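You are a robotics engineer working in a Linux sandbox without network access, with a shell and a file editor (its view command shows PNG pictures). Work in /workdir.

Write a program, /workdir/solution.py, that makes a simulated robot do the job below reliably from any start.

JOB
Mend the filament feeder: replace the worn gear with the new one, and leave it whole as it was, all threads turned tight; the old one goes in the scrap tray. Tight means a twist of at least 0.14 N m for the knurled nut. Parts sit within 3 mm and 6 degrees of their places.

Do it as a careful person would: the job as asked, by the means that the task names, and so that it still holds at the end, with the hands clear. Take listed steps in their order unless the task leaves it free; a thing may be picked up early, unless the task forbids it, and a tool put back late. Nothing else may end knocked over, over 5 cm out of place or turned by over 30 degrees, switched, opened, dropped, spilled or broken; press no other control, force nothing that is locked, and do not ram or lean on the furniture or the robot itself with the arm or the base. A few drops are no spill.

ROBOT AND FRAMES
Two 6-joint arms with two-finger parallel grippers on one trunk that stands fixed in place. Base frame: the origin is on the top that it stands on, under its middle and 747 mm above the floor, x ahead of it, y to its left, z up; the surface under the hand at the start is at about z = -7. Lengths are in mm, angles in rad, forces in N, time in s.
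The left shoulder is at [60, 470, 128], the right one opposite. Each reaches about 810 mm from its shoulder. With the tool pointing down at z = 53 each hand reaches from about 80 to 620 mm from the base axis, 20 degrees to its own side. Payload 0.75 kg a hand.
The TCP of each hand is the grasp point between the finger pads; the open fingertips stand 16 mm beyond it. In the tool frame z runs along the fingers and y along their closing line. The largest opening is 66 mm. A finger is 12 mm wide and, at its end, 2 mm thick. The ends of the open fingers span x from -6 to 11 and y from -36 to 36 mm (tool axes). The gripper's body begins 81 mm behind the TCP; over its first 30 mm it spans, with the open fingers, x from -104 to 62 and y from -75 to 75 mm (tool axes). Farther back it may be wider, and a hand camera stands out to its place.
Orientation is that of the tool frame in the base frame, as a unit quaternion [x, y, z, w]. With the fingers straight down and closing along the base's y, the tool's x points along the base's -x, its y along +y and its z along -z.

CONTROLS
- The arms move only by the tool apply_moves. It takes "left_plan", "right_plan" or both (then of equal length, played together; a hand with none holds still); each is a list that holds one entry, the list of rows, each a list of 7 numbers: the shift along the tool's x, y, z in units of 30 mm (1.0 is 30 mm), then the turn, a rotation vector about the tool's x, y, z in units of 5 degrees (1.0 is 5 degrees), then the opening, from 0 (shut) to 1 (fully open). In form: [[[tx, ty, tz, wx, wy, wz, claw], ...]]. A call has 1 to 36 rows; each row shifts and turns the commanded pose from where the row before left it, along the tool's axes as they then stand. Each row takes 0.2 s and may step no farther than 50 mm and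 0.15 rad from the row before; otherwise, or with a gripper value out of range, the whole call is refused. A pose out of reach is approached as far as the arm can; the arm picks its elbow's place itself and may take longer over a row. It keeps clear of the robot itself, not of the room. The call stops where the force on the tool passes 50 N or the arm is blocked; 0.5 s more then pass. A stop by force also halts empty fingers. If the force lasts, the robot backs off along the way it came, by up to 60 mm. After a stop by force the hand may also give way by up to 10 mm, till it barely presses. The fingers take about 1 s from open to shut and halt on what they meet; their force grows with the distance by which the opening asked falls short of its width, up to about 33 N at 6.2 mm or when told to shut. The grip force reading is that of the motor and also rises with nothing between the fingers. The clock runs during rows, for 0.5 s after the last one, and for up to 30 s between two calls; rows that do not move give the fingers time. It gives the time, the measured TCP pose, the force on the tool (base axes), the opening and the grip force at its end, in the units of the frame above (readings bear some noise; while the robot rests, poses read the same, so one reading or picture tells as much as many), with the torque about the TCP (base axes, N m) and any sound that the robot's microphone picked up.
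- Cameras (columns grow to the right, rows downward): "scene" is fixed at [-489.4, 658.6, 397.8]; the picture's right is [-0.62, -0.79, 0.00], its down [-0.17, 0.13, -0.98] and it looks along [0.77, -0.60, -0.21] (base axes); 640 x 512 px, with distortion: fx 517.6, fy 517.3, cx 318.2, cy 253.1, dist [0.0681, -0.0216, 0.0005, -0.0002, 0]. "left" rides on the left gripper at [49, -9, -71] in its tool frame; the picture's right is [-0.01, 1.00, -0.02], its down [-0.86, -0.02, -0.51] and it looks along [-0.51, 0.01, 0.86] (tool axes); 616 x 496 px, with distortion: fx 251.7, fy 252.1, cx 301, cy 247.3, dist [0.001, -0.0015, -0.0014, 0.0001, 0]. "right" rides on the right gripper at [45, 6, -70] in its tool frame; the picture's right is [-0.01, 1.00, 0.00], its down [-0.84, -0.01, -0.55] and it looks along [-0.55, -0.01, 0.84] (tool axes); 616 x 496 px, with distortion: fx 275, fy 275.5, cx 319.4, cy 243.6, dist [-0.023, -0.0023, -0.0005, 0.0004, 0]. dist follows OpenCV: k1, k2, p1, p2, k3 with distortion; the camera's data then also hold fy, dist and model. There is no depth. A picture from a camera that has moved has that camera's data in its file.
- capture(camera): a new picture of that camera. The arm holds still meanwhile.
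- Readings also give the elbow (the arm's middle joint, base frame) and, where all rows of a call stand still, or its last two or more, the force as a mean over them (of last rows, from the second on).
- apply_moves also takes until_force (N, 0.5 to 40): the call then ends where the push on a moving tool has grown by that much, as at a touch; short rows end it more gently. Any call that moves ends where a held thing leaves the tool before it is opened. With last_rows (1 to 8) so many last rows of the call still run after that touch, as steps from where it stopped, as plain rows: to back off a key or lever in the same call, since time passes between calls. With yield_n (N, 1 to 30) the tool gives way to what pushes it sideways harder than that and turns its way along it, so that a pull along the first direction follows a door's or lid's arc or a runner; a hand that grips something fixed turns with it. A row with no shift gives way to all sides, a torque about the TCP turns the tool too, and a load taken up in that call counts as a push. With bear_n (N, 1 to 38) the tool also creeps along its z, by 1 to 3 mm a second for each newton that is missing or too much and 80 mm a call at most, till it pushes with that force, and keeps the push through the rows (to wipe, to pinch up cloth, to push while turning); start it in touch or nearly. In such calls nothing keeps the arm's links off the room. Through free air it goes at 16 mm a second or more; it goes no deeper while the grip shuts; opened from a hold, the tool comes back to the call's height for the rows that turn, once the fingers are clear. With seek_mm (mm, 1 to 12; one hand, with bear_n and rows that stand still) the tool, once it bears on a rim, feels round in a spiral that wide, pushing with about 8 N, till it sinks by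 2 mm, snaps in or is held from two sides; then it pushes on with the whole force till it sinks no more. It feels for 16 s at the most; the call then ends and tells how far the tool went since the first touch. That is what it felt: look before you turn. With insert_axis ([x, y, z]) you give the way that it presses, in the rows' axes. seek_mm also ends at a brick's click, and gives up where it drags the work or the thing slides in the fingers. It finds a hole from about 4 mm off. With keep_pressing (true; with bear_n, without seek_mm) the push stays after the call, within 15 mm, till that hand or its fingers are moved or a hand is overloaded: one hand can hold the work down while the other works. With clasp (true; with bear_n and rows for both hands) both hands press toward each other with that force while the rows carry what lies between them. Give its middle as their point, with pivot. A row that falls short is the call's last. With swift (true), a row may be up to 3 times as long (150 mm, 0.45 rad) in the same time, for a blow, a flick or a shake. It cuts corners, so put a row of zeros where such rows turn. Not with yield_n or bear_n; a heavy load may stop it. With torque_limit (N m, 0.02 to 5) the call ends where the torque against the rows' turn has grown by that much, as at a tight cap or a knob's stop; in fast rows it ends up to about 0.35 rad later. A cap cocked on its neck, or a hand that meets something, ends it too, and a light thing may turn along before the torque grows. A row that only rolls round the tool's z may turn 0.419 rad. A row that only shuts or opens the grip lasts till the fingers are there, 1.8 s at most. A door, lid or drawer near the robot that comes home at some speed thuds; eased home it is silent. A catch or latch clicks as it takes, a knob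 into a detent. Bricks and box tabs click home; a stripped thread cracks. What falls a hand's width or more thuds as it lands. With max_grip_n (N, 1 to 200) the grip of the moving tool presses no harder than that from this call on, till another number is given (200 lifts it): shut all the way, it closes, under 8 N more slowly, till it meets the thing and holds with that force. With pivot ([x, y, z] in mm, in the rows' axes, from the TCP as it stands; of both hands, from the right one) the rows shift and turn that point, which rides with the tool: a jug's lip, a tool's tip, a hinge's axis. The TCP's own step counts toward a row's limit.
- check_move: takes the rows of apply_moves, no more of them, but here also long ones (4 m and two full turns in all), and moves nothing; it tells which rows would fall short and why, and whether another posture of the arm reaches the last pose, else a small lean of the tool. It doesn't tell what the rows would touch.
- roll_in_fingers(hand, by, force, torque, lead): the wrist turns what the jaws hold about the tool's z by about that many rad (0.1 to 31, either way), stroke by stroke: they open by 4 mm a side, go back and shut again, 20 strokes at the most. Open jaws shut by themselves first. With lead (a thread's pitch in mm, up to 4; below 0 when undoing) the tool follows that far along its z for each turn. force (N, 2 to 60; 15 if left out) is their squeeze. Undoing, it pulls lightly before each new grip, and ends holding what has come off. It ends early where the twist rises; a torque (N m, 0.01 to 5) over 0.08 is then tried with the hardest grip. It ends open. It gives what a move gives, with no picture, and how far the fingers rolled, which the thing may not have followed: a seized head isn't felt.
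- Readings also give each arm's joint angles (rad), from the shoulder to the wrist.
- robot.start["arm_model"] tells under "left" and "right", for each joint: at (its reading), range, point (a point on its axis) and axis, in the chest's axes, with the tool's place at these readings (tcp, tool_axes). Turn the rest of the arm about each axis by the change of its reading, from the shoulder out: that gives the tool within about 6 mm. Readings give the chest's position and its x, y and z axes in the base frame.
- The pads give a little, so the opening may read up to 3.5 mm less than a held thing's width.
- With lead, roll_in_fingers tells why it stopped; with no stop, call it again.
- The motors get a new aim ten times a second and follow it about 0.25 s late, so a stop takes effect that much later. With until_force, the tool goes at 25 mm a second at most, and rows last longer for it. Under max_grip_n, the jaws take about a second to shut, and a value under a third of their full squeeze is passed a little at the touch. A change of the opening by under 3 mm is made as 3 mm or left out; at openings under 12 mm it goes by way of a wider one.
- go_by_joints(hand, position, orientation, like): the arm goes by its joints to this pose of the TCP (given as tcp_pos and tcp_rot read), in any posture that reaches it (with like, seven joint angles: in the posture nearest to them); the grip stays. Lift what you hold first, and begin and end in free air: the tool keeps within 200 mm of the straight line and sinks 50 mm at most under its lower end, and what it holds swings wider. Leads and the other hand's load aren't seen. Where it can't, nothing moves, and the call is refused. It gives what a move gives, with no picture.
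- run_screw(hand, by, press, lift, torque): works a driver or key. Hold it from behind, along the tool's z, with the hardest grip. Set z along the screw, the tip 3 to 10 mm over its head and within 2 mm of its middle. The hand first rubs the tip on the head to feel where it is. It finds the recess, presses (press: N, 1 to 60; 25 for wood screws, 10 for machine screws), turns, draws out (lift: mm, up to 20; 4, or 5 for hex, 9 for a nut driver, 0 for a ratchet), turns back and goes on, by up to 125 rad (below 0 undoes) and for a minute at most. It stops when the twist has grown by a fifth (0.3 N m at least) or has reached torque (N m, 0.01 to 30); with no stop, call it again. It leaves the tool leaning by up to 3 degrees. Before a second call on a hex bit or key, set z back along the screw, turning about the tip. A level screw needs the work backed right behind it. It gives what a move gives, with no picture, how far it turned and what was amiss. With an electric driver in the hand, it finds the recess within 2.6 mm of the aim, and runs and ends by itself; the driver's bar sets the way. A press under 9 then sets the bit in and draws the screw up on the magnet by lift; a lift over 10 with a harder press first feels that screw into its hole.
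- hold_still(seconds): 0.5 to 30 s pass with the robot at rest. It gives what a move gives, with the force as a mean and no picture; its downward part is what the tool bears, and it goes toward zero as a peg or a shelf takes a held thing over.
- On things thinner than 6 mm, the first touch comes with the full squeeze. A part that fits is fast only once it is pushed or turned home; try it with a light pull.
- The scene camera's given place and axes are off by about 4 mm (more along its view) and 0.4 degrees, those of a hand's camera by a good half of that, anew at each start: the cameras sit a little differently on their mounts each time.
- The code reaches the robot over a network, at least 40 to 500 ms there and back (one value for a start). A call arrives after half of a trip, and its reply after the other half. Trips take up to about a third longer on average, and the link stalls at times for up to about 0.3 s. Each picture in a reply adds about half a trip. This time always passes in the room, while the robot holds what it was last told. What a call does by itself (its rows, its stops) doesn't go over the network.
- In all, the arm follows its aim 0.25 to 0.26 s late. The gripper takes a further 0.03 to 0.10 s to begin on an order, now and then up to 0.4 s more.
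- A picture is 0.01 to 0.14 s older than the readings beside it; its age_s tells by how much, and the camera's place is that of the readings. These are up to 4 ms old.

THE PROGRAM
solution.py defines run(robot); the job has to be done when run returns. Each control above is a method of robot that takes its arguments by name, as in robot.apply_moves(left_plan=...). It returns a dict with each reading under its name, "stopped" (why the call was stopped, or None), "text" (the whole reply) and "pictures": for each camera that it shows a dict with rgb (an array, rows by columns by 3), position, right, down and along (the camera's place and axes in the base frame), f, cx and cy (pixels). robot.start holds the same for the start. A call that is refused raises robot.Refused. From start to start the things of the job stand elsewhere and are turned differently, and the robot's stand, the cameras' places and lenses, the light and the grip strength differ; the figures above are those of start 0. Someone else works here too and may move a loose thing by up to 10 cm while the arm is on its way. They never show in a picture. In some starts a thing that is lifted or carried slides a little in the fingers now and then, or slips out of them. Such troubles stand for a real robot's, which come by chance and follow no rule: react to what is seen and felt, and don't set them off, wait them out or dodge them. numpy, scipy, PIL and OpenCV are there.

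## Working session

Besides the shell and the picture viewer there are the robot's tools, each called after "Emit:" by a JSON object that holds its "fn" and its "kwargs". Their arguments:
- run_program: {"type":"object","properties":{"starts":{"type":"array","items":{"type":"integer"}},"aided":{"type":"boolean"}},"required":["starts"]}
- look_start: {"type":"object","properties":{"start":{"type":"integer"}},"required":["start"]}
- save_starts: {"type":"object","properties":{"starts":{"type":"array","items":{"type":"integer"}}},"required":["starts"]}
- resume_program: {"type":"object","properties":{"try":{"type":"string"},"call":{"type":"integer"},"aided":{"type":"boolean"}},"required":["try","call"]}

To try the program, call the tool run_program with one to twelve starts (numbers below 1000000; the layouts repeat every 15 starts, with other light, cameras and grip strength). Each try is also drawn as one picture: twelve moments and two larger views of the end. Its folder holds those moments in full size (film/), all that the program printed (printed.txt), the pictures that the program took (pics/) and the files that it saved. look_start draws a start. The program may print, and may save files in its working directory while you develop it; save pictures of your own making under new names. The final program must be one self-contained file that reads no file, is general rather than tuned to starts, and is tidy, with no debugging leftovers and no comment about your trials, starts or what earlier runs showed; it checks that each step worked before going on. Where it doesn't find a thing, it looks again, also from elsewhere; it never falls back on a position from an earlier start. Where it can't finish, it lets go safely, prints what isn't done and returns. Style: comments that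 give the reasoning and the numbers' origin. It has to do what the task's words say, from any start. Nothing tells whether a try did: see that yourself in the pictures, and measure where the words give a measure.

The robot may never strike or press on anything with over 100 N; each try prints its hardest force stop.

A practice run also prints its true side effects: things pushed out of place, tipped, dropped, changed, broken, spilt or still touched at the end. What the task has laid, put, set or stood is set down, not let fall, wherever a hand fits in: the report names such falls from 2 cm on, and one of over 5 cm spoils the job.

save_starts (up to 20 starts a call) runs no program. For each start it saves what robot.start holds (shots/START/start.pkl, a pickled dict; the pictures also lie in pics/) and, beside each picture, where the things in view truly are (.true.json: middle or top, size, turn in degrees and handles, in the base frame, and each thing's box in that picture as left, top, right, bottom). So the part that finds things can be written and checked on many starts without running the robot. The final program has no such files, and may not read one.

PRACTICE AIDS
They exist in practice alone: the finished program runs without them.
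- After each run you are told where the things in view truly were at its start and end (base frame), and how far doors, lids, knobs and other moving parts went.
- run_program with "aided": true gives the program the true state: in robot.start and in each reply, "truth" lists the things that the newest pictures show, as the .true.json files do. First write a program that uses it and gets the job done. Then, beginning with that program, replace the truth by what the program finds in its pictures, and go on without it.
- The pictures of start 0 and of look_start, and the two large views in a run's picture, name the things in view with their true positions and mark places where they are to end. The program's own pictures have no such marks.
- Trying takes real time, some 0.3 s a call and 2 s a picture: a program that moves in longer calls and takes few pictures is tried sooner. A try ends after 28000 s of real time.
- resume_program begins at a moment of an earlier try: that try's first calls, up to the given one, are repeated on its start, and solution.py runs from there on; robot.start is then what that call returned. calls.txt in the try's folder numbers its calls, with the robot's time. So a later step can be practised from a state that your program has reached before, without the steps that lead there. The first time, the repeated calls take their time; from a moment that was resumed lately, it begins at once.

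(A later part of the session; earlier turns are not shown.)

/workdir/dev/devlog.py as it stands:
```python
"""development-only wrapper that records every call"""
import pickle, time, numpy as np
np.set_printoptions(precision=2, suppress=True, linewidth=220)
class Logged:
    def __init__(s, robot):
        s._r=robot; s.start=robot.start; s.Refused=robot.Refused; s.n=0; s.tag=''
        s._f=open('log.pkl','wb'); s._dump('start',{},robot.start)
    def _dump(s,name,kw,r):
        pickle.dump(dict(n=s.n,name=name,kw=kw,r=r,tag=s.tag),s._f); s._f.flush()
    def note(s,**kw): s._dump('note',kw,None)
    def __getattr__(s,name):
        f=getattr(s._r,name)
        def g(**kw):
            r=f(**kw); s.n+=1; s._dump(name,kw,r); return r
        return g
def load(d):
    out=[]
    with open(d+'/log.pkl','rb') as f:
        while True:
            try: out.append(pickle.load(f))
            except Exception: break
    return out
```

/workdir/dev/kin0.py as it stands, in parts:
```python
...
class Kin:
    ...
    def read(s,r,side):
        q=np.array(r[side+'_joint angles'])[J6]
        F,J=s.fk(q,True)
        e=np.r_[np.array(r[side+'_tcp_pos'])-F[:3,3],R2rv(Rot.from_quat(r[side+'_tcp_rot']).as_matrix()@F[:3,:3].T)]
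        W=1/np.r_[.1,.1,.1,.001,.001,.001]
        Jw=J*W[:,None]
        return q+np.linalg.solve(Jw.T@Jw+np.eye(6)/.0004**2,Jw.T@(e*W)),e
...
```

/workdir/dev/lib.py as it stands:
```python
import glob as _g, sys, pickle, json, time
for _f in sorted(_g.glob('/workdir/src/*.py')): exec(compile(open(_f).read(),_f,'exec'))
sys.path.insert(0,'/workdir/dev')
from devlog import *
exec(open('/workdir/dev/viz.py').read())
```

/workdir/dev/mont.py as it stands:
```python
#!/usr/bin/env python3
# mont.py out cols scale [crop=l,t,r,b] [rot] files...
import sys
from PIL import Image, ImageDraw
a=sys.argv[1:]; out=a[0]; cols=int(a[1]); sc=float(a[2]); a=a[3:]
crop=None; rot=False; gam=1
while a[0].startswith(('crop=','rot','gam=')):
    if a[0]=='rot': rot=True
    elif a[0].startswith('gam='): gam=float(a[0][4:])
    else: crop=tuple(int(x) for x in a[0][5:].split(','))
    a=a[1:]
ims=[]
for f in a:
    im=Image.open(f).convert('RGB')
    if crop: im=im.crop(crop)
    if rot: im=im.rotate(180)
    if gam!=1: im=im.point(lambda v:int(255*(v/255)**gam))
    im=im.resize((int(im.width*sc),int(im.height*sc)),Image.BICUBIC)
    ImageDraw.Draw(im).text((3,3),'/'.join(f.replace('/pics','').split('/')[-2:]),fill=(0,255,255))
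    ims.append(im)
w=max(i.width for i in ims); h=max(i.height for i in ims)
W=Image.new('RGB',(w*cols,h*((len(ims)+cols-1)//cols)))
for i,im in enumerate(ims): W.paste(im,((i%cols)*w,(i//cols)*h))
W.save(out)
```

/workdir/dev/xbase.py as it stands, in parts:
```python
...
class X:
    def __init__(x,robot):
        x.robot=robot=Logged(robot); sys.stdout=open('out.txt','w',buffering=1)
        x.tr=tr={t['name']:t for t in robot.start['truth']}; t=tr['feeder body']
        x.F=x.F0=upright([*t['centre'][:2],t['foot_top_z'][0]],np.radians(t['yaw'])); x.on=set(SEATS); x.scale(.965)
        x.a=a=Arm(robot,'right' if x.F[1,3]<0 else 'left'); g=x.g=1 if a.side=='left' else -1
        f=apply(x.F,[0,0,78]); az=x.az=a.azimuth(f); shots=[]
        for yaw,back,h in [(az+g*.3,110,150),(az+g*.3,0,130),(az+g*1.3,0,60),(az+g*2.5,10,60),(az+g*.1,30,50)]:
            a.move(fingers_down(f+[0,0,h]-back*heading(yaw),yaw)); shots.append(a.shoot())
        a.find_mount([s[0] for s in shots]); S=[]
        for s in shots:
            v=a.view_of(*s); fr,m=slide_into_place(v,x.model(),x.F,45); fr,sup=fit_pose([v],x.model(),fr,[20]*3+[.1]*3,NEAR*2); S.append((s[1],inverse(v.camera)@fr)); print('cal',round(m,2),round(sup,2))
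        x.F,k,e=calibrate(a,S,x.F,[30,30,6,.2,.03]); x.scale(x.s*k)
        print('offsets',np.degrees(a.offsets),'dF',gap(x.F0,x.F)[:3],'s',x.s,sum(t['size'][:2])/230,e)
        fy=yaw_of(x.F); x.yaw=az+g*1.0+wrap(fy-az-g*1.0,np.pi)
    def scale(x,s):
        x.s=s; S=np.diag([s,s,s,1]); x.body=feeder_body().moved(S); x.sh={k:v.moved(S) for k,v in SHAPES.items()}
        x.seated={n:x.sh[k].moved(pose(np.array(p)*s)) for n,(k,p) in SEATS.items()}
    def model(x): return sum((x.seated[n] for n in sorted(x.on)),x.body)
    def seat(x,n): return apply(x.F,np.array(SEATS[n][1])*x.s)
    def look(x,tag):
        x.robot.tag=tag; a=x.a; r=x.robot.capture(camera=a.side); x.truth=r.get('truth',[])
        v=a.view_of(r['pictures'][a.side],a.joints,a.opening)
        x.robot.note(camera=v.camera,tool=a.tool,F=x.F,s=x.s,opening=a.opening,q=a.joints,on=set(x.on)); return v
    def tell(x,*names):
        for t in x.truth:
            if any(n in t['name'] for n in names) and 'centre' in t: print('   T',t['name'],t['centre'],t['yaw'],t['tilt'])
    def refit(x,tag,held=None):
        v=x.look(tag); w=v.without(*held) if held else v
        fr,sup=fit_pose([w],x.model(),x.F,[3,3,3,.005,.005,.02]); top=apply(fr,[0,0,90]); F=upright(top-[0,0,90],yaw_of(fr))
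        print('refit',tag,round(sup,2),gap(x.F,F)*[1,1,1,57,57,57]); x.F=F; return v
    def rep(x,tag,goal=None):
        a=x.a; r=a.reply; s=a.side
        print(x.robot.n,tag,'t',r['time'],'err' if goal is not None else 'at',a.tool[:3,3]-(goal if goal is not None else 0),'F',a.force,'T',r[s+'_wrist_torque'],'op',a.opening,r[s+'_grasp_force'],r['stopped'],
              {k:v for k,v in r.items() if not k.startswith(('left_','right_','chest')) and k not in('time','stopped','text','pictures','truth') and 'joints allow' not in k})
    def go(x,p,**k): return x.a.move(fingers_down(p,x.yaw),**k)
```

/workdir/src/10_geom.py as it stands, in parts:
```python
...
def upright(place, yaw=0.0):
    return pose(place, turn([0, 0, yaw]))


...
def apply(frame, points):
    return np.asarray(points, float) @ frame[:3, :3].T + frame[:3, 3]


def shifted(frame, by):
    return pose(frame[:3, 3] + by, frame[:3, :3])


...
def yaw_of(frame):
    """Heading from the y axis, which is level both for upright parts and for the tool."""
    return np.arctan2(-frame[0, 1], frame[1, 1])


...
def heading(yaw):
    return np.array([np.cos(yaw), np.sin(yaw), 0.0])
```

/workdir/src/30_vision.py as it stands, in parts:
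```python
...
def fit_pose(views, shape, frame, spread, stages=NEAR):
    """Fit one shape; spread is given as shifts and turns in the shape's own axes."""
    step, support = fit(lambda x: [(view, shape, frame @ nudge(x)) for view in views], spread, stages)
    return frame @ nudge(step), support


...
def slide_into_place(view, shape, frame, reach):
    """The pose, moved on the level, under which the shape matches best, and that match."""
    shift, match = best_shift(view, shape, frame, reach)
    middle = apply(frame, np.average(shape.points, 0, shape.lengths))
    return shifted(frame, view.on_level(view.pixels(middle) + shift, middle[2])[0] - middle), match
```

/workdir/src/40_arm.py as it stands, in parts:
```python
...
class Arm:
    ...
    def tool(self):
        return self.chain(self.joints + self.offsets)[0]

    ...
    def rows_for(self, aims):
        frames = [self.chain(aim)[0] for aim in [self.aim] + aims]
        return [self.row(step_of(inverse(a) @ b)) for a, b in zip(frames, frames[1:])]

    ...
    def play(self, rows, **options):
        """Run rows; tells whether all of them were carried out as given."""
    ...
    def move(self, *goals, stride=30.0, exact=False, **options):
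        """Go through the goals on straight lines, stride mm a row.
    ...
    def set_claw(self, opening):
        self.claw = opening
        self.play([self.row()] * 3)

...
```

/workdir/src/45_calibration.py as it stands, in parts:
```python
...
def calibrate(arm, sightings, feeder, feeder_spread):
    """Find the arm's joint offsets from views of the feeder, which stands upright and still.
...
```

View /tmp/a.png

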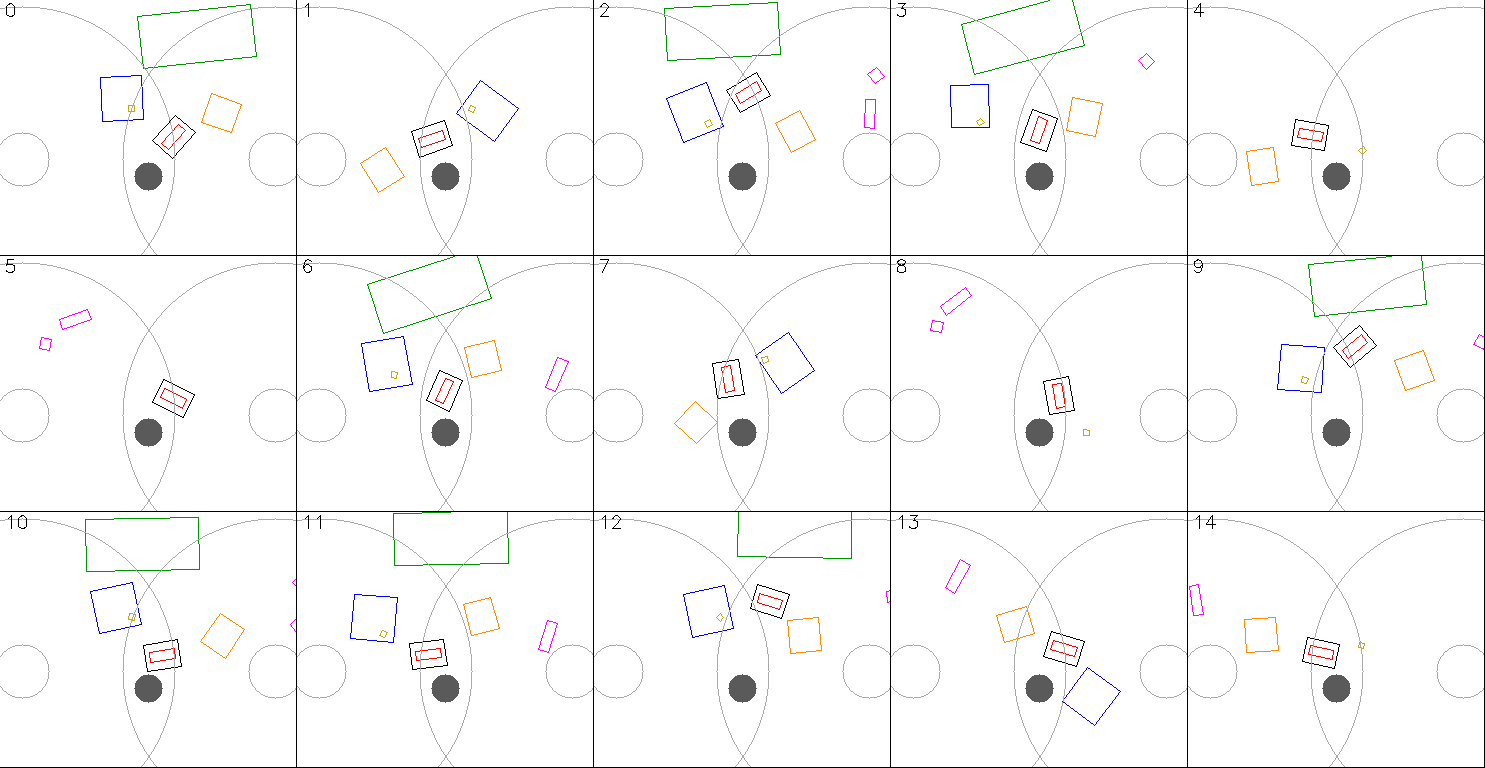

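Emit:
{"fn": "run_program", "kwargs": {"starts": [0,10], "aided": true}}

```text
start 0: the program crashed; ended at 22 s after 12 calls; force stops 0; side effects: none; picture: runs/008_start0/film.png
truly, at the start (base frame, mm): feeder body middle [145.0, -92.0, 40.0], turned -42.0 degrees; new gear middle [249.0, 65.0, 6.0], turned 90.0 degrees; feeder cover middle [145.0, -92.0, 71.0], turned -42.0 degrees; knurled nut middle [117.0, -66.0, 82.0], turned 49.0 degrees; knurled nut middle [173.0, -117.0, 83.0], turned 80.0 degrees; feed knob middle [146.0, -93.0, 85.0], turned -42.0 degrees; scrap tray top [232.0, -268.0, -3.0], turned -109.0 degrees; scrap tray middle [232.0, -268.0, 3.0], turned -109.0 degrees; leaflet middle [517.0, -178.0, 125.0], turned -84.0 degrees; toy crab middle [264.0, -610.0, 4.0], turned -18.0 degrees; clicker case middle [155.0, -606.0, 3.0], turned 39.0 degrees; parts tray middle [286.0, 99.0, -2.0], turned -87.0 degrees
truly, at the end (base frame, mm): feeder body middle [145.0, -92.0, 40.0], turned -42.0 degrees; new gear middle [249.0, 65.0, 6.0], turned 90.0 degrees; feeder cover middle [145.0, -92.0, 71.0], turned -42.0 degrees; knurled nut middle [117.0, -66.0, 82.0], turned 49.0 degrees; knurled nut middle [173.0, -117.0, 83.0], turned 80.0 degrees; feed knob middle [146.0, -93.0, 85.0], turned -42.0 degrees; scrap tray top [232.0, -268.0, -3.0], turned -109.0 degrees; scrap tray middle [232.0, -268.0, 3.0], turned -109.0 degrees; parts tray middle [286.0, 99.0, -2.0], turned -87.0 degrees; leaflet middle [517.0, -178.0, 125.0], turned -84.0 degrees
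Traceback (most recent call last):
  File "solution.py", line 5, in run
    a.claw=44; x.go(p+[0,0,24],exact=True); x.refit('knob hover'); p=x.seat('knob')+[0,0,16]
                                            ~~~~~~~^^^^^^^^^^^^^^
  File "<string>", line 31, in refit
  File "<string>", line 26, in look
TypeError: Logged.note() got multiple values for argument 's'

start 10: the program crashed; ended at 20 s after 12 calls; force stops 0; side effects: none; picture: runs/008_start10/film.png
truly, at the start (base frame, mm): feeder body middle [120.0, -50.0, 42.0], turned -81.0 degrees; idler bearing middle [117.0, -32.0, 54.0], turned -81.0 degrees; new gear middle [263.0, 63.0, 8.0], turned 166.0 degrees; feeder cover middle [120.0, -50.0, 74.0], turned -81.0 degrees; knurled nut middle [114.0, -13.0, 84.0], turned 130.0 degrees; knurled nut middle [126.0, -87.0, 84.0], turned -81.0 degrees; feed knob middle [120.0, -52.0, 87.0], turned -81.0 degrees; worn gear middle [120.0, -52.0, 58.0], turned -81.0 degrees; scrap tray top [194.0, -273.0, -2.0], turned -124.0 degrees; parts tray middle [296.0, 121.0, -1.0], turned -78.0 degrees; leaflet middle [531.0, 25.0, 127.0], turned -89.0 degrees; scrap tray middle [194.0, -273.0, 4.0], turned -124.0 degrees; toy crab middle [391.0, -562.0, 6.0], turned 48.0 degrees; clicker case middle [204.0, -576.0, 5.0], turned 39.0 degrees
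truly, at the end (base frame, mm): feeder body middle [120.0, -50.0, 42.0], turned -81.0 degrees; idler bearing middle [117.0, -32.0, 54.0], turned -81.0 degrees; new gear middle [263.0, 63.0, 8.0], turned 166.0 degrees; feeder cover middle [120.0, -50.0, 74.0], turned -81.0 degrees; knurled nut middle [114.0, -13.0, 84.0], turned 130.0 degrees; knurled nut middle [126.0, -87.0, 84.0], turned -81.0 degrees; feed knob middle [120.0, -52.0, 87.0], turned -81.0 degrees; worn gear middle [120.0, -52.0, 58.0], turned -81.0 degrees; scrap tray top [194.0, -273.0, -2.0], turned -124.0 degrees; parts tray middle [296.0, 121.0, -1.0], turned -78.0 degrees; scrap tray middle [194.0, -273.0, 4.0], turned -124.0 degrees; leaflet middle [531.0, 25.0, 127.0], turned -89.0 degrees
Traceback (most recent call last):
  File "solution.py", line 5, in run
    a.claw=44; x.go(p+[0,0,24],exact=True); x.refit('knob hover'); p=x.seat('knob')+[0,0,16]
                                            ~~~~~~~^^^^^^^^^^^^^^
  File "<string>", line 31, in refit
  File "<string>", line 26, in look
TypeError: Logged.note() got multiple values for argument 's'
```

```bash
cd /workdir && cat runs/006_start0/out.txt; echo; cut -c1-330 runs/006_start10/out.txt
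```

```text
cat: runs/006_start0/out.txt: No such file or directory
cut: runs/006_start10/out.txt: No such file or directory
```

```bash
cd /workdir && sed -i 's/def note(s,\*\*kw)/def note(s,\/,**kw)/' dev/devlog.py && cat > dev/last.sh <<'EOF'
#!/bin/bash
# newest run directories (or the newest of one start)
n=$(ls /workdir/runs | cut -d_ -f1 | sort -n | tail -1)
if [ -n "$1" ]; then ls -d /workdir/runs/*_start$1 | sort | tail -1; else ls -dv /workdir/runs/${n}_*; fi
EOF
chmod +x dev/last.sh; cat runs/008*/out.txt
```

```text
cal 0.56 0.61
cal 0.67 0.64
cal 0.64 0.62
cal 0.6 0.6
cal 0.51 0.56
offsets [ 0.02  0.15  0.02  0.43 -1.31 -1.05] dF [ 2.91  0.85 -2.21] s 0.9803883877430523 0.9869565217391304 [0.16 0.24 0.74 0.41 0.17]
cal 0.47 0.63
cal 0.43 0.64
cal 0.28 0.25
cal 0.34 0.68
cal 0.34 0.64
offsets [ 0.14  0.67  0.82 -3.   -2.31  4.66] dF [11.08 -3.56 -1.48] s 0.9868198674314751 0.991304347826087 [ 0.14  1.53 11.99  0.61  0.48]
```

Emit:
{"fn": "run_program", "kwargs": {"starts": [0], "aided": true}}

```text
start 0: the program ran to its end; ended at 239 s after 55 calls; force stops 1, the hardest at 57 N; side effects: the hand isn't clear of ex nut1; picture: runs/009_start0/film.png
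truly, at the start (base frame, mm): feeder body middle [145.0, -92.0, 40.0], turned -42.0 degrees; new gear middle [249.0, 65.0, 6.0], turned 90.0 degrees; feeder cover middle [145.0, -92.0, 71.0], turned -42.0 degrees; knurled nut middle [117.0, -66.0, 82.0], turned 49.0 degrees; knurled nut middle [173.0, -117.0, 83.0], turned 80.0 degrees; feed knob middle [146.0, -93.0, 85.0], turned -42.0 degrees; scrap tray top [232.0, -268.0, -3.0], turned -109.0 degrees; scrap tray middle [232.0, -268.0, 3.0], turned -109.0 degrees; leaflet middle [517.0, -178.0, 125.0], turned -84.0 degrees; toy crab middle [264.0, -610.0, 4.0], turned -18.0 degrees; clicker case middle [155.0, -606.0, 3.0], turned 39.0 degrees; parts tray middle [286.0, 99.0, -2.0], turned -87.0 degrees
truly, at the end (base frame, mm): feeder body middle [144.0, -92.0, 40.0], turned -42.0 degrees; new gear middle [249.0, 65.0, 6.0], turned 90.0 degrees; feeder cover middle [145.0, -92.0, 71.0], turned -42.0 degrees; knurled nut middle [117.0, -67.0, 82.0], turned 49.0 degrees; knurled nut middle [172.0, -117.0, 86.0], turned 52.0 degrees; feed knob middle [111.0, -235.0, -1.0], turned -42.0 degrees; worn gear middle [146.0, -93.0, 56.0], turned -42.0 degrees; scrap tray top [232.0, -268.0, -3.0], turned -109.0 degrees; scrap tray middle [232.0, -268.0, 3.0], turned -109.0 degrees; parts tray middle [286.0, 99.0, -2.0], turned -87.0 degrees; leaflet middle [517.0, -178.0, 125.0], turned -84.0 degrees
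```

```bash
cd /workdir && tail -n +7 $(bash dev/last.sh 0)/out.txt
```

```text
refit knob hover 0.6 [-0.16 -0.01  0.43  0.    0.   -0.11]
13 down t 23.1 err [-0.36 -0.24 -0.55] F [-0.1  0.9  3.9] T [-0.22, -0.01, 0.06] op 44.0 0.0 None {}
14 down t 24.3 err [0.39 0.95 0.7 ] F [-0.5  0.6  2.7] T [-0.18, 0.11, -0.02] op 44.0 0.0 None {}
15 down t 25.5 err [ 0.52 -0.4  -0.36] F [0.6 1.1 2.6] T [-0.2, 0.09, -0.02] op 44.0 0.0 None {}
16 shut t 27.2 err [ 0.49 -0.34 -1.07] F [0.5 0.9 3.8] T [-0.12, 0.12, 0.01] op 26.5 32.9 None {}
18 up t 28.6 err [ 0.05 -0.1   0.  ] F [-0.2  0.3 -4.3] T [0.15, -0.08, 0.05] op 26.5 33.1 None {'heard': 'pop'}
   T feeder body [144.0, -92.0, 40.0] -42.0 0
   T feed knob [146.0, -93.0, 90.0] -42.0 0
20 up t 30.0 err [0.02 1.13 1.14] F [ 0.   1.2 -5. ] T [0.17, -0.13, 0.06] op 26.5 32.8 None {}
   T feeder body [144.0, -92.0, 40.0] -42.0 0
   T feed knob [146.0, -92.0, 95.0] -42.0 1
22 up t 31.4 err [ 0.07 -0.16 -0.88] F [ 0.9  1.7 -3.9] T [0.2, 0.0, 0.0] op 26.5 33.5 None {}
   T feeder body [144.0, -92.0, 40.0] -42.0 0
   T feed knob [146.0, -93.0, 100.0] -42.0 0
24 up t 33.4 err [0.04 0.11 0.18] F [-0.7  1.1 -4.6] T [0.24, 0.04, 0.0] op 26.5 33.1 None {}
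   T feeder body [144.0, -92.0, 40.0] -42.0 0
   T feed knob [146.0, -93.0, 110.0] -42.0 0
28 above t 37.4 err [-0.26 -2.8  11.77] F [-0.5  0.5  1.8] T [-0.16, 0.06, -0.03] op 26.5 32.7 None {}
29 put 8 t 38.6 err [ 0.1  -1.83  6.24] F [ 0.1 -2.3  1.8] T [-0.19, 0.05, -0.03] op 26.5 33.0 None {}
30 put 4 t 39.6 err [-0.12  1.58  4.56] F [1.  1.9 2.8] T [-0.21, -0.02, 0.0] op 26.5 33.5 None {}
31 put 2 t 40.7 err [ 0.44 -0.1   2.96] F [-0.2  1.4  2.7] T [-0.09, 0.03, -0.03] op 26.5 32.9 None {}
32 put 0 t 41.7 err [0.07 1.17 0.07] F [-0.6 -3.9  1.6] T [-0.23, 0.03, 0.04] op 26.5 32.7 None {}
33 put -2 t 42.7 err [ 0.25  1.49 -0.05] F [ 0.  2. 15.] T [-0.4, 0.2, -0.14] op 26.5 33.5 None {}
34 put -4 t 44.0 err [ 0.35  1.51 -0.1 ] F [-0.9 -4.3 31.4] T [-0.56, 0.41, -0.08] op 26.5 32.9 None {}
35 put -6 t 45.4 err [ 0.11  1.38 -0.11] F [-1.6 -1.   8.7] T [-0.02, 0.05, 0.04] op 26.5 33.3 stopped in row 4 (right hand): the force on the tool passed its limit at 57 N (the readings are from after the stop); the commanded pose is now the measured one {'stops so far': '1, the hardest at 57 N', 'stopped in row 4 (right hand)': 'the force on the tool passed its limit at 57 N (the readings are from after the stop); the commanded pose is now the measured one'}
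37 open t 47.4 err [0.2  1.94 0.11] F [-0.1 -0.3  1.5] T [-0.1, -0.01, -0.01] op 44.5 0.0 None {'stops so far': '1, the hardest at 57 N'}
   T feed knob [111.0, -235.0, -1.0] -42.0 0
refit nut hover 0.61 [ 0.66 -0.53  0.23  0.    0.    0.07]
   T knurled nut [116.0, -67.0, 82.0] 49.0 0
   T knurled nut [172.0, -117.0, 83.0] 80.0 0
44 down t 54.5 err [ 0.15 -0.69 -1.03] F [ 0.3 -0.1  3. ] T [-0.19, 0.13, -0.05] op 40.5 0.0 None {'stops so far': '1, the hardest at 57 N'}
45 down t 55.7 err [ 0.19  0.55 -0.61] F [0.6 0.7 3.4] T [-0.2, 0.12, -0.01] op 40.5 0.1 None {'stops so far': '1, the hardest at 57 N'}
46 down t 56.7 err [-0.7   0.73  0.37] F [ 0.2 -0.4  2.8] T [-0.2, 0.02, 0.05] op 40.5 0.0 None {'stops so far': '1, the hardest at 57 N'}
47 roll t 89.5 err [-0.7   0.31  1.05] F [1.5 2.3 0.9] T [-0.12, 0.0, -0.01] op 51.5 0.1 None {'stops so far': '1, the hardest at 57 N', 'fingers rolled': -6.283, 'strokes': 3}
 [ 1.26  0.14  1.86 -0.01  1.17 -1.11]
   T feeder body [144.0, -92.0, 40.0] -42.0 0
   T knurled nut [117.0, -67.0, 82.0] 49.0 0
   T knurled nut [172.0, -117.0, 84.0] 71.0 0
49 roll t 170.0 err [-1.2  -0.46  2.68] F [1.2 2.9 0.6] T [-0.13, 0.0, 0.05] op 51.5 0.0 None {'stops so far': '1, the hardest at 57 N', 'fingers rolled': -12.06, 'strokes': 7}
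 [ 1.25  0.14  1.85 -0.    1.2  -2.66]
   T feeder body [144.0, -92.0, 40.0] -42.0 0
   T knurled nut [117.0, -67.0, 82.0] 49.0 0
   T knurled nut [172.0, -117.0, 85.0] 35.0 0
51 roll t 235.8 err [-0.4   0.56  4.83] F [ 0.5  1.3 -0.3] T [-0.08, 0.01, 0.03] op 52.8 0.2 None {'stops so far': '1, the hardest at 57 N', 'fingers rolled': -6.754, 'strokes': 5}
 [ 1.26  0.15  1.83 -0.01  1.22 -2.64]
   T feeder body [144.0, -92.0, 40.0] -42.0 0
   T knurled nut [117.0, -67.0, 82.0] 49.0 0
   T knurled nut [172.0, -117.0, 86.0] 52.0 0
53 zero t 237.2 err [-0.4   0.56  4.83] F [1.  1.5 0.7] T [-0.09, 0.01, 0.01] op 39.8 0.0 None {'stops so far': '1, the hardest at 57 N'}
[ 1.26  0.15  1.83 -0.01  1.22 -2.64]
54 up t 239.0 err [-0.37  1.12 27.29] F [-0.4  0.4 -3.8] T [0.17, -0.15, -0.01] op 39.8 0.2 None {'stops so far': '1, the hardest at 57 N'}
   T feeder body [144.0, -92.0, 40.0] -42.0 0
   T knurled nut [117.0, -67.0, 82.0] 49.0 0
   T knurled nut [172.0, -117.0, 86.0] 52.0 0
```

```bash
cd /workdir && python - <<'EOF'
import sys; sys.path.insert(0,'dev')
from devlog import *
L=load('runs/009_start0')
for e in L:
    if e['name']=='roll_in_fingers': print(e['r']['text'] if e['n']==49 else [ (k,v) for k,v in e['r'].items() if 'allow' in k]); print()
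EOF
ls runs/009_start0/pics; python dev/mont.py /tmp/a.png 3 1.5 crop=150,60,480,380 gam=0.7 runs/009_start0/pics/0{17,25,39,48,52,55}*.png
```

```text
[]

time: 170.0
left_tcp_pos: [395.0, 470.9, 202.6]
left_tcp_rot: [0.0, 1.0, -0.001, -0.008]
left_ft_force: [1.0, 0.0, 0.5]
left_mean force: [0.77, -0.16, 0.86]
left_wrist_torque: [0.05, 0.16, -0.02]
left_opening: 66.0
left_grasp_force: 0.0
left_joint angles: [-0.003, -0.066, 0.0, 1.733, 0.002, 1.491, -0.005]
left_elbow: [100.0, 470.2, 431.2]
right_tcp_pos: [174.9, -121.6, 95.4]
right_tcp_rot: [0.926, 0.378, -0.013, 0.017]
right_ft_force: [1.2, 2.9, 0.6]
right_mean force: [0.72, 2.4, 0.71]
right_wrist_torque: [-0.13, 0.0, 0.05]
right_opening: 51.5
right_grasp_force: 0.0
right_joint angles: [1.253, 0.141, 0.0, 1.848, -0.002, 1.196, -2.663]
right_elbow: [92.1, -374.0, 417.0]
chest position: [0.0, -0.1, 128.0]
chest axes: [[1.0, 0.0, 0.0], [0.0, 1.0, 0.0], [0.0, 0.0, 1.0]]
stops so far: 1, the hardest at 57 N
fingers rolled: -12.06
strokes: 7

[]

000_left.json
000_left.png
000_right.json
000_right.png
000_scene.json
000_scene.png
002_right.json
002_right.png
004_right.json
004_right.png
007_right.json
007_right.png
009_right.json
009_right.png
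012_right.json
012_right.png
015_right.json
015_right.png
021_right.json
021_right.png
023_right.json
023_right.png
025_right.json
025_right.png
027_right.json
027_right.png
030_right.json
030_right.png
043_right.json
043_right.png
047_right.json
047_right.png
051_right.json
051_right.png
058_right.json
058_right.png
061_right.json
061_right.png
064_right.json
064_right.png
067_right.json
067_right.pngTraceback (most recent call last):
  File "/workdir/dev/mont.py", line 14, in <module>
    im=Image.open(f).convert('RGB')
       ~~~~~~~~~~^^^
    fp = builtins.open(filename, "rb")
FileNotFoundError: [Errno 2] No such file or directory: 'runs/009_start0/pics/017*.png'
```

```bash
cd /workdir && python dev/mont.py /tmp/a.png 3 1.5 crop=150,60,480,380 gam=0.7 runs/009_start0/pics/0{21,30,47,51,64,67}*.png; tail -22 runs/009_start0/calls.txt | cut -c1-250
```

```text
34 44.0 s apply_moves
35 45.4 s apply_moves
36 45.5 s capture
37 47.4 s apply_moves
38 49.0 s apply_moves
39 49.1 s capture
40 50.5 s apply_moves
41 52.4 s apply_moves
42 53.2 s apply_moves
43 53.3 s capture
44 54.5 s apply_moves
45 55.7 s apply_moves
46 56.7 s apply_moves
47 89.5 s roll_in_fingers
48 89.6 s capture
49 170.0 s roll_in_fingers
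50 170.1 s capture
51 235.8 s roll_in_fingers
52 235.9 s capture
53 237.2 s apply_moves
54 239.0 s apply_moves
55 239.1 s capture
```

View /tmp/a.png

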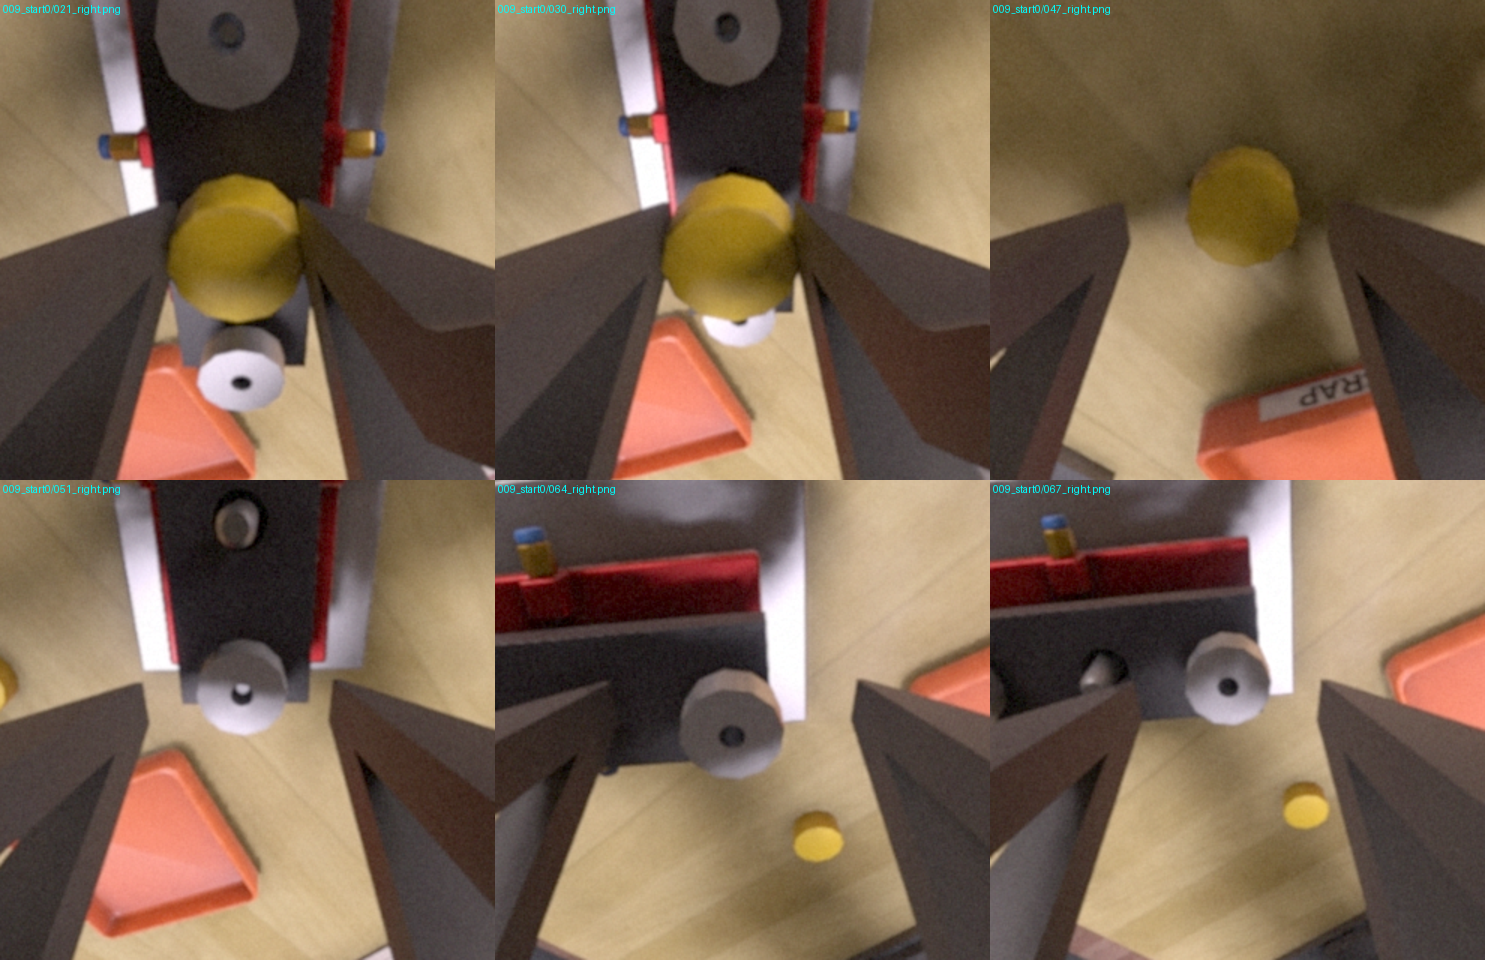

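```bash
cd /workdir && python - <<'EOF'
p='dev/xbase.py'; s=open(p).read()
s=s.replace("""print('cal',round(m,2),round(sup,2))
        x.F,k,e=calibrate(a,S,x.F,[30,30,6,.2,.03]); x.scale(x.s*k)""","""print('cal',round(m,2),round(sup,2),end=' ')
            x.F,k,e=calibrate(a,S,x.F0,[30,30,6,.2,.03])
        x.scale(x.s*k)""")
s=s.replace("'pictures','truth')","'pictures','truth','stops so far')")
s+='''    def checkpoint(x):
        r=x.robot; x.robot=x.a.robot=None; a=x.a
        pickle.dump(({k:v for k,v in x.__dict__.items() if k not in('a','body','sh','seated')},a.__dict__),open(f'ck{r.n}.pkl','wb')); x.robot=x.a.robot=r; print('CHECKPOINT',r.n)
    @staticmethod
    def resume(robot,f):
        x=X.__new__(X); d,ad=pickle.load(open('/workdir/runs/'+f,'rb')); x.__dict__.update(d); x.a=Arm.__new__(Arm); x.a.__dict__.update(ad); x.robot=x.a.robot=Logged(robot); x.scale(x.s)
        x.robot.n=int(f.split('ck')[-1][:-4]); sys.stdout=open('out.txt','w',buffering=1); return x
    def roll(x,by,step=.41,**k):
        a=x.a; n=int(np.ceil(abs(by)/step)); ok=a.play([a.row([0,0,0,0,0,by/n])]*n,**k)
        if ok: a.aim=a.aim+np.r_[0,0,0,0,0,by*np.sign(a.axes[0,2])]
        else: a.aim=a.joints.copy()
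        return ok
    def wrist(x): return x.a.joints[5]*np.sign(x.a.axes[0,2])
'''
open(p,'w').write(s)
EOF
cat > solution.py <<'EOF'
exec(open('/workdir/dev/xbase.py').read())
def run(robot):
    x=X(robot); a=x.a; robot=x.robot; s=x.s
    p=x.seat('knob')+[0,0,16]
    a.claw=44; x.go(p+[0,0,24],exact=True); x.refit('knob hover'); p=x.seat('knob')+[0,0,16]
    for h in (10,0): x.go(p+[0,0,h],stride=3,exact=True)
    a.set_claw(0); x.rep('shut',p)
    x.go(p+[0,0,24],stride=3,exact=True); x.rep('up',p)
    x.on.remove('knob')
    q=x.F[:3,3]-150*heading(x.az+x.g*.0)+[0,0,16]
    x.go(p+[0,0,40]); x.go([*q[:2],p[2]+40]); x.go(q+[0,0,12],exact=True); x.rep('above',q)
    x.go(q+[0,0,-8],stride=1.5,exact=True,until_force=4); x.rep('touch',q); a.play([a.row()]*3); x.rep('rest',q)
    a.set_claw(44); x.rep('open',q); x.go(q+[0,0,25],exact=True,stride=5)
    x.go([*q[:2],p[2]+40])
    p=x.seat('nutp')+[0,0,18]; a.claw=32; x.go(p+[0,0,40]);  x.go(p+[0,0,22],exact=True); x.refit('nut hover'); x.tell('nut'); p=x.seat('nutp')+[0,0,18]
    x.roll(2.7-x.wrist()); x.yaw=yaw_of(a.tool)
    for h in (14,6,0): x.go(p+[0,0,h],stride=3,exact=True); x.rep('down',p+[0,0,h])
    for i in range(16):
        a.claw=0; a.play([a.row()]); x.roll(-5.4); x.rep('stroke',p); z=a.tool[2,3]; aim,sag=a.aim.copy(),a.sag.copy()
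        a.move(shifted(a.tool,[0,0,4]),exact=True,stride=2); x.rep('  pull',p); x.look('pulled'); print([(t['centre'],t['yaw'],t['tilt']) for t in x.truth if 'nut' in t['name'] and norm(t['centre'][:2]-p[:2])<20 or 'body' in t['name']])
        if a.tool[2,3]-z>2.5: break
        a.play(a.rows_for([aim])); a.aim,a.sag=aim,sag
        a.claw=32; a.play([a.row()]); x.roll(5.4); x.go([*p[:2],p[2]+.7*(i+1)],exact=True); print('    back',a.tool[:3,3]-p)
    x.checkpoint()
    a.move(shifted(a.tool,[0,0,15]),exact=True,stride=2); x.rep('up',p); x.look('nut up'); x.tell('nut','body')
    x.checkpoint()
EOF
```

```text
(no output)
```

Emit:
{"fn": "run_program", "kwargs": {"starts": [0], "aided": true}}

```text
start 0: the program ran to its end; ended at 131 s after 85 calls; force stops 0; side effects: the hand isn't clear of ex nut1; picture: runs/010_start0/film.png
truly, at the start (base frame, mm): feeder body middle [145.0, -92.0, 40.0], turned -42.0 degrees; new gear middle [249.0, 65.0, 6.0], turned 90.0 degrees; feeder cover middle [145.0, -92.0, 71.0], turned -42.0 degrees; knurled nut middle [117.0, -66.0, 82.0], turned 49.0 degrees; knurled nut middle [173.0, -117.0, 83.0], turned 80.0 degrees; feed knob middle [146.0, -93.0, 85.0], turned -42.0 degrees; scrap tray top [232.0, -268.0, -3.0], turned -109.0 degrees; scrap tray middle [232.0, -268.0, 3.0], turned -109.0 degrees; leaflet middle [517.0, -178.0, 125.0], turned -84.0 degrees; toy crab middle [264.0, -610.0, 4.0], turned -18.0 degrees; clicker case middle [155.0, -606.0, 3.0], turned 39.0 degrees; parts tray middle [286.0, 99.0, -2.0], turned -87.0 degrees
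truly, at the end (base frame, mm): feeder body middle [162.0, -106.0, 40.0], turned -42.0 degrees; new gear middle [249.0, 65.0, 6.0], turned 90.0 degrees; feeder cover middle [162.0, -105.0, 71.0], turned -42.0 degrees; knurled nut middle [134.0, -81.0, 82.0], turned 49.0 degrees; knurled nut middle [191.0, -131.0, 86.0], turned 162.0 degrees; feed knob middle [113.0, -237.0, -1.0], turned -42.0 degrees; worn gear middle [164.0, -107.0, 56.0], turned -40.0 degrees; scrap tray top [232.0, -268.0, -3.0], turned -109.0 degrees; scrap tray middle [232.0, -268.0, 3.0], turned -109.0 degrees; parts tray middle [286.0, 99.0, -2.0], turned -87.0 degrees; leaflet middle [517.0, -178.0, 125.0], turned -84.0 degrees
```

```bash
cd /workdir; cat $(bash dev/last.sh 0)/out.txt
```

```text
cal 0.56 0.61 cal 0.75 0.64 cal 0.62 0.62 cal 0.61 0.6 cal 0.55 0.57 offsets [ 0.02  0.08  0.24  0.46 -1.48 -1.02] dF [ 2.7   0.42 -2.88] s 0.9799628011578815 0.9869565217391304 [0.08 0.06 0.34 0.55 0.17]
refit knob hover 0.6 [-0.11 -0.09  0.58  0.    0.   -0.18]
15 shut t 26.5 err [-0.61  0.64 -0.51] F [1.6 3.  7.3] T [-0.23, -0.01, 0.05] op 26.5 33.0 None {}
16 up t 28.9 err [-0.4   0.1  24.74] F [ 0.7  1.5 -4. ] T [0.19, -0.01, -0.04] op 26.5 33.1 None {'heard': 'pop'}
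19 above t 32.7 err [ 1.27 -1.68 12.39] F [-0.8  1.   2.2] T [-0.14, 0.05, -0.02] op 26.5 32.6 None {}
20 touch t 35.4 err [ 0.3  -0.25  0.28] F [-0.2 -1.6  2.5] T [0.22, 0.0, 0.03] op 26.5 32.3 stopped in row 10 (right hand): the force on the tool changed by as much as was asked; the commanded pose now lies on the row's line, as far along as the tool got {'stopped in row 10 (right hand)': "the force on the tool changed by as much as was asked; the commanded pose now lies on the row's line, as far along as the tool got"}
21 rest t 36.6 err [ 0.3  -0.25  0.28] F [0.5 0.6 1.5] T [0.18, -0.02, 0.08] op 26.5 33.4 None {}
22 open t 38.0 err [ 0.01 -1.37  0.4 ] F [-0.2 -3.1  1.4] T [0.19, -0.04, 0.03] op 43.5 0.1 None {}
refit nut hover 0.63 [ 0.77 -0.25  0.04  0.    0.   -0.19]
   T knurled nut [117.0, -67.0, 82.0] 49.0 0
   T knurled nut [173.0, -117.0, 83.0] 80.0 0
29 down t 46.0 err [ 1.24 -0.69  0.57] F [2.5 5.9 0.4] T [-0.16, 0.09, -0.01] op 31.5 0.1 None {}
30 down t 47.3 err [-0.71 -1.09 -1.13] F [-0.7  1.4  3.2] T [-0.22, 0.01, 0.01] op 31.5 0.1 None {}
31 down t 48.3 err [-0.42  0.51  0.34] F [1.  0.  2.1] T [-0.21, 0.03, 0.01] op 31.5 0.1 None {}
33 stroke t 52.7 err [-0.25  0.17 -0.99] F [0.8 1.2 8.5] T [-0.27, -0.04, 0.01] op 19.0 32.9 None {}
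34   pull t 53.9 err [-0.51 -0.36 -0.84] F [  2.5   3.5 -10.3] T [0.04, -0.01, 0.01] op 19.0 32.8 None {}
[([145.0, -92.0, 40.0], -42.0, 0), ([172.0, -117.0, 83.0], 28.0, 0)]
    back [-0.48  0.95  0.01]
41 stroke t 65.1 err [2.13 1.16 2.03] F [ 0.1  1.8 -0.9] T [0.04, 0.05, -0.04] op 19.0 33.0 None {}
42   pull t 66.1 err [ 0.85 -0.22  2.47] F [ 0.4  0.7 -7.5] T [0.06, -0.19, -0.02] op 19.0 32.8 None {}
[([146.0, -93.0, 41.0], -43.0, 0), ([173.0, -118.0, 85.0], -22.0, 0)]
    back [ 0.92 -0.45  2.04]
49 stroke t 76.7 err [ 1.41 -1.47  1.7 ] F [0.1 0.1 5.2] T [-0.22, -0.13, -0.02] op 19.2 33.6 None {}
50   pull t 77.7 err [ 0.79 -2.11  1.68] F [  0.1   1.  -12.2] T [0.15, -0.21, 0.0] op 19.2 32.7 None {}
[([146.0, -94.0, 40.0], -43.0, 0), ([174.0, -119.0, 85.0], -68.0, 0)]
    back [1.05 0.18 2.03]
57 stroke t 89.0 err [10.51 -0.87  3.61] F [ 4.6  1.7 -0.3] T [-0.12, 0.04, 0.03] op 19.2 32.8 None {}
58   pull t 90.0 err [ 9.55 -1.72  4.24] F [ 3.9 -0.3 -5.5] T [0.17, -0.15, -0.03] op 19.2 32.6 None {}
[([151.0, -97.0, 41.0], -42.0, 0), ([179.0, -122.0, 86.0], -122.0, 0)]
    back [-0.48  0.39  3.37]
65 stroke t 101.1 err [ 9.67 -1.91  3.63] F [4.9 0.5 2.5] T [-0.02, -0.33, 0.03] op 18.8 33.1 None {}
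66   pull t 102.1 err [ 8.97 -2.97  3.75] F [  4.7   0.9 -10.4] T [0.16, -0.24, 0.07] op 18.8 32.6 None {}
[([151.0, -99.0, 41.0], -43.0, 0), ([179.0, -124.0, 86.0], 38.0, 0)]
    back [0.01 0.07 3.  ]
73 stroke t 114.7 err [22.42 -5.7   7.96] F [10.2  1.3 -0.5] T [-0.29, -0.18, 0.11] op 14.2 32.9 None {}
74   pull t 115.7 err [21.09 -5.35 10.18] F [ 8.5 -0.6 -7.6] T [0.14, -0.32, 0.11] op 14.2 32.7 None {}
[([161.0, -105.0, 41.0], -42.0, 1), ([188.0, -130.0, 90.0], 143.0, 6)]
    back [-0.98 -0.11  4.24]
81 stroke t 127.3 err [-1.05 -1.88  1.51] F [-0.9 -1.3  0.4] T [-0.08, 0.05, -0.01] op 0.0 24.7 None {}
82   pull t 128.4 err [-0.96 -0.88  6.02] F [-0.3  0.1 -4.7] T [0.19, -0.01, -0.04] op 0.0 24.6 None {}
[([162.0, -106.0, 40.0], -42.0, 0)]
CHECKPOINT 83
84 up t 130.8 err [-0.86 -0.46 20.98] F [-0.3  0.6 -4.5] T [0.19, -0.03, -0.06] op 0.0 25.1 None {}
   T feeder body [162.0, -106.0, 40.0] -42.0 0
   T knurled nut [134.0, -81.0, 82.0] 49.0 0
   T knurled nut [191.0, -131.0, 86.0] 162.0 0
CHECKPOINT 85
```

```bash
cd /workdir && python dev/mont.py /tmp/a.png 4 1.7 crop=200,120,420,330 gam=0.6 $(ls runs/010_start0/pics/*right.png | tail -8)
```

```text
(no output)
```

View /tmp/a.png

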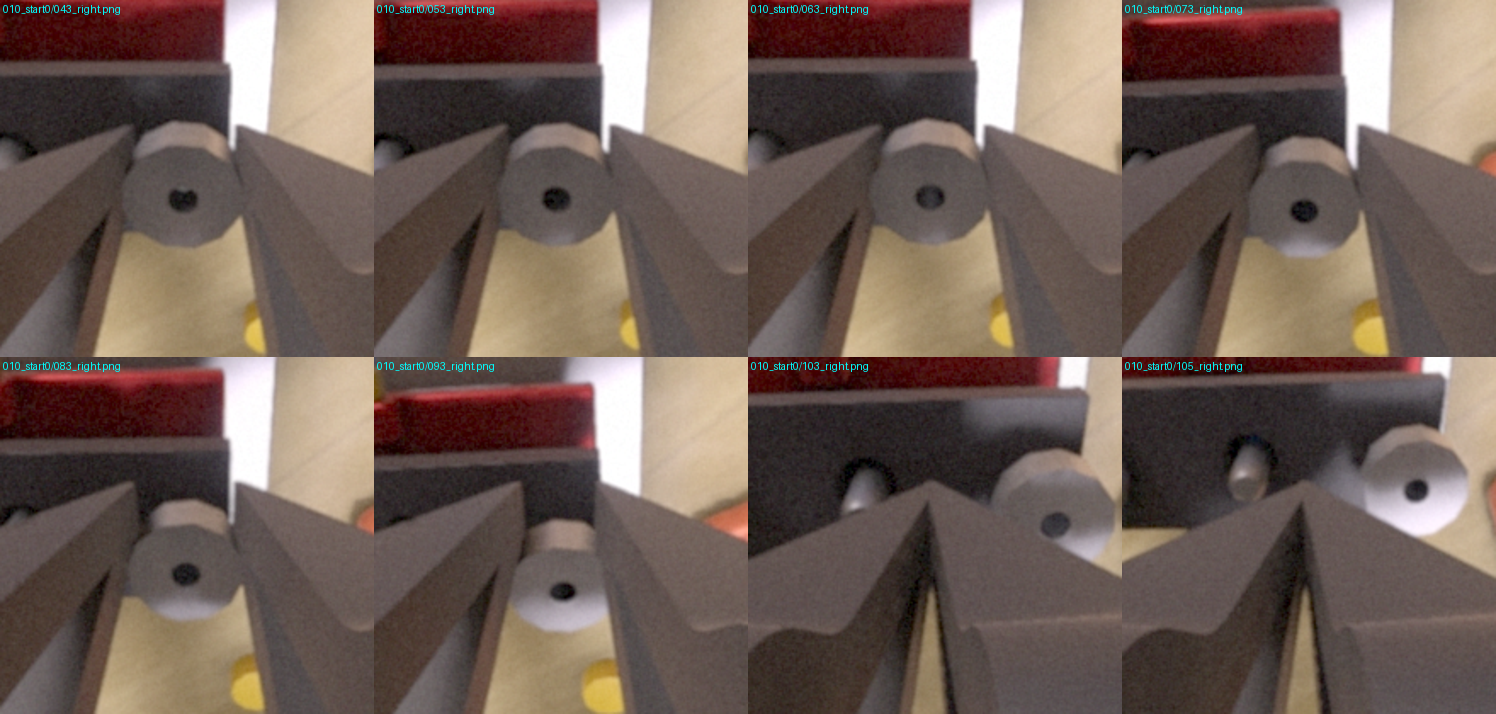

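```bash
cd /workdir && cat > solution.py <<'EOF'
exec(open('/workdir/dev/xbase.py').read())
def run(robot):
    x=X.resume(robot,'010_start0/ck85.pkl'); a=x.a; robot=x.robot; s=x.s
    T=lambda:[(t['centre'],t['yaw'],t['tilt']) for t in x.truth if 'nut' in t['name'] and norm(t['centre'][:2]-p[:2])<20 or 'body' in t['name']]
    a.set_claw(50); x.on.remove('nutp'); v=x.look('find'); x.F,m=slide_into_place(v,x.model(),x.F,70); x.refit('a'); x.refit('b')
    x.yaw=yaw_of(a.tool); p=x.seat('nutp')+[0,0,18]; x.go(p+[0,0,22],exact=True); a.claw=32
    for h in (12,3): x.go(p+[0,0,h],stride=3,exact=True)
    for i in range(9):
        for k in range(3):
            v=x.look('nut'); n,sup=fit_pose([v],x.sh['nut'],upright(p-[0,0,18-max(0,4-.7*i)]),[2,2,2,.01,.01,1e-6]); p[:2]=n[:2,3]
            e=apply(a.tool,[0,0,10])-n[:3,3]; print('  nut',round(sup,2),n[:3,3]-x.seat('nutp'),'e',e)
            if norm(e[:2])<.8: break
            x.go(n[:3,3]+[0,0,17.5],exact=True)
        a.claw=0; a.play([a.row()]); w=x.wrist(); ok=x.roll(2.7-w,torque_limit=0.1); x.rep('stroke %.2f'%(x.wrist()-w),p); x.look('s'); print(T())
        if not ok: break
        a.claw=32; a.play([a.row()]); x.roll(-2.7-x.wrist())
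    x.checkpoint()
    a.claw=32; a.play([a.row()]); x.roll(-x.wrist()); a.claw=0; a.play([a.row()]); x.rep('regrip',p)
    for i in range(16):
        x.roll(.04); print(round(x.wrist(),3),a.reply['right_wrist_torque'],a.opening,a.reply.get('heard'),end=' ')
        if i%2: x.look('t'); print(T(),end='')
        print()
EOF
```

```text
(no output)
```

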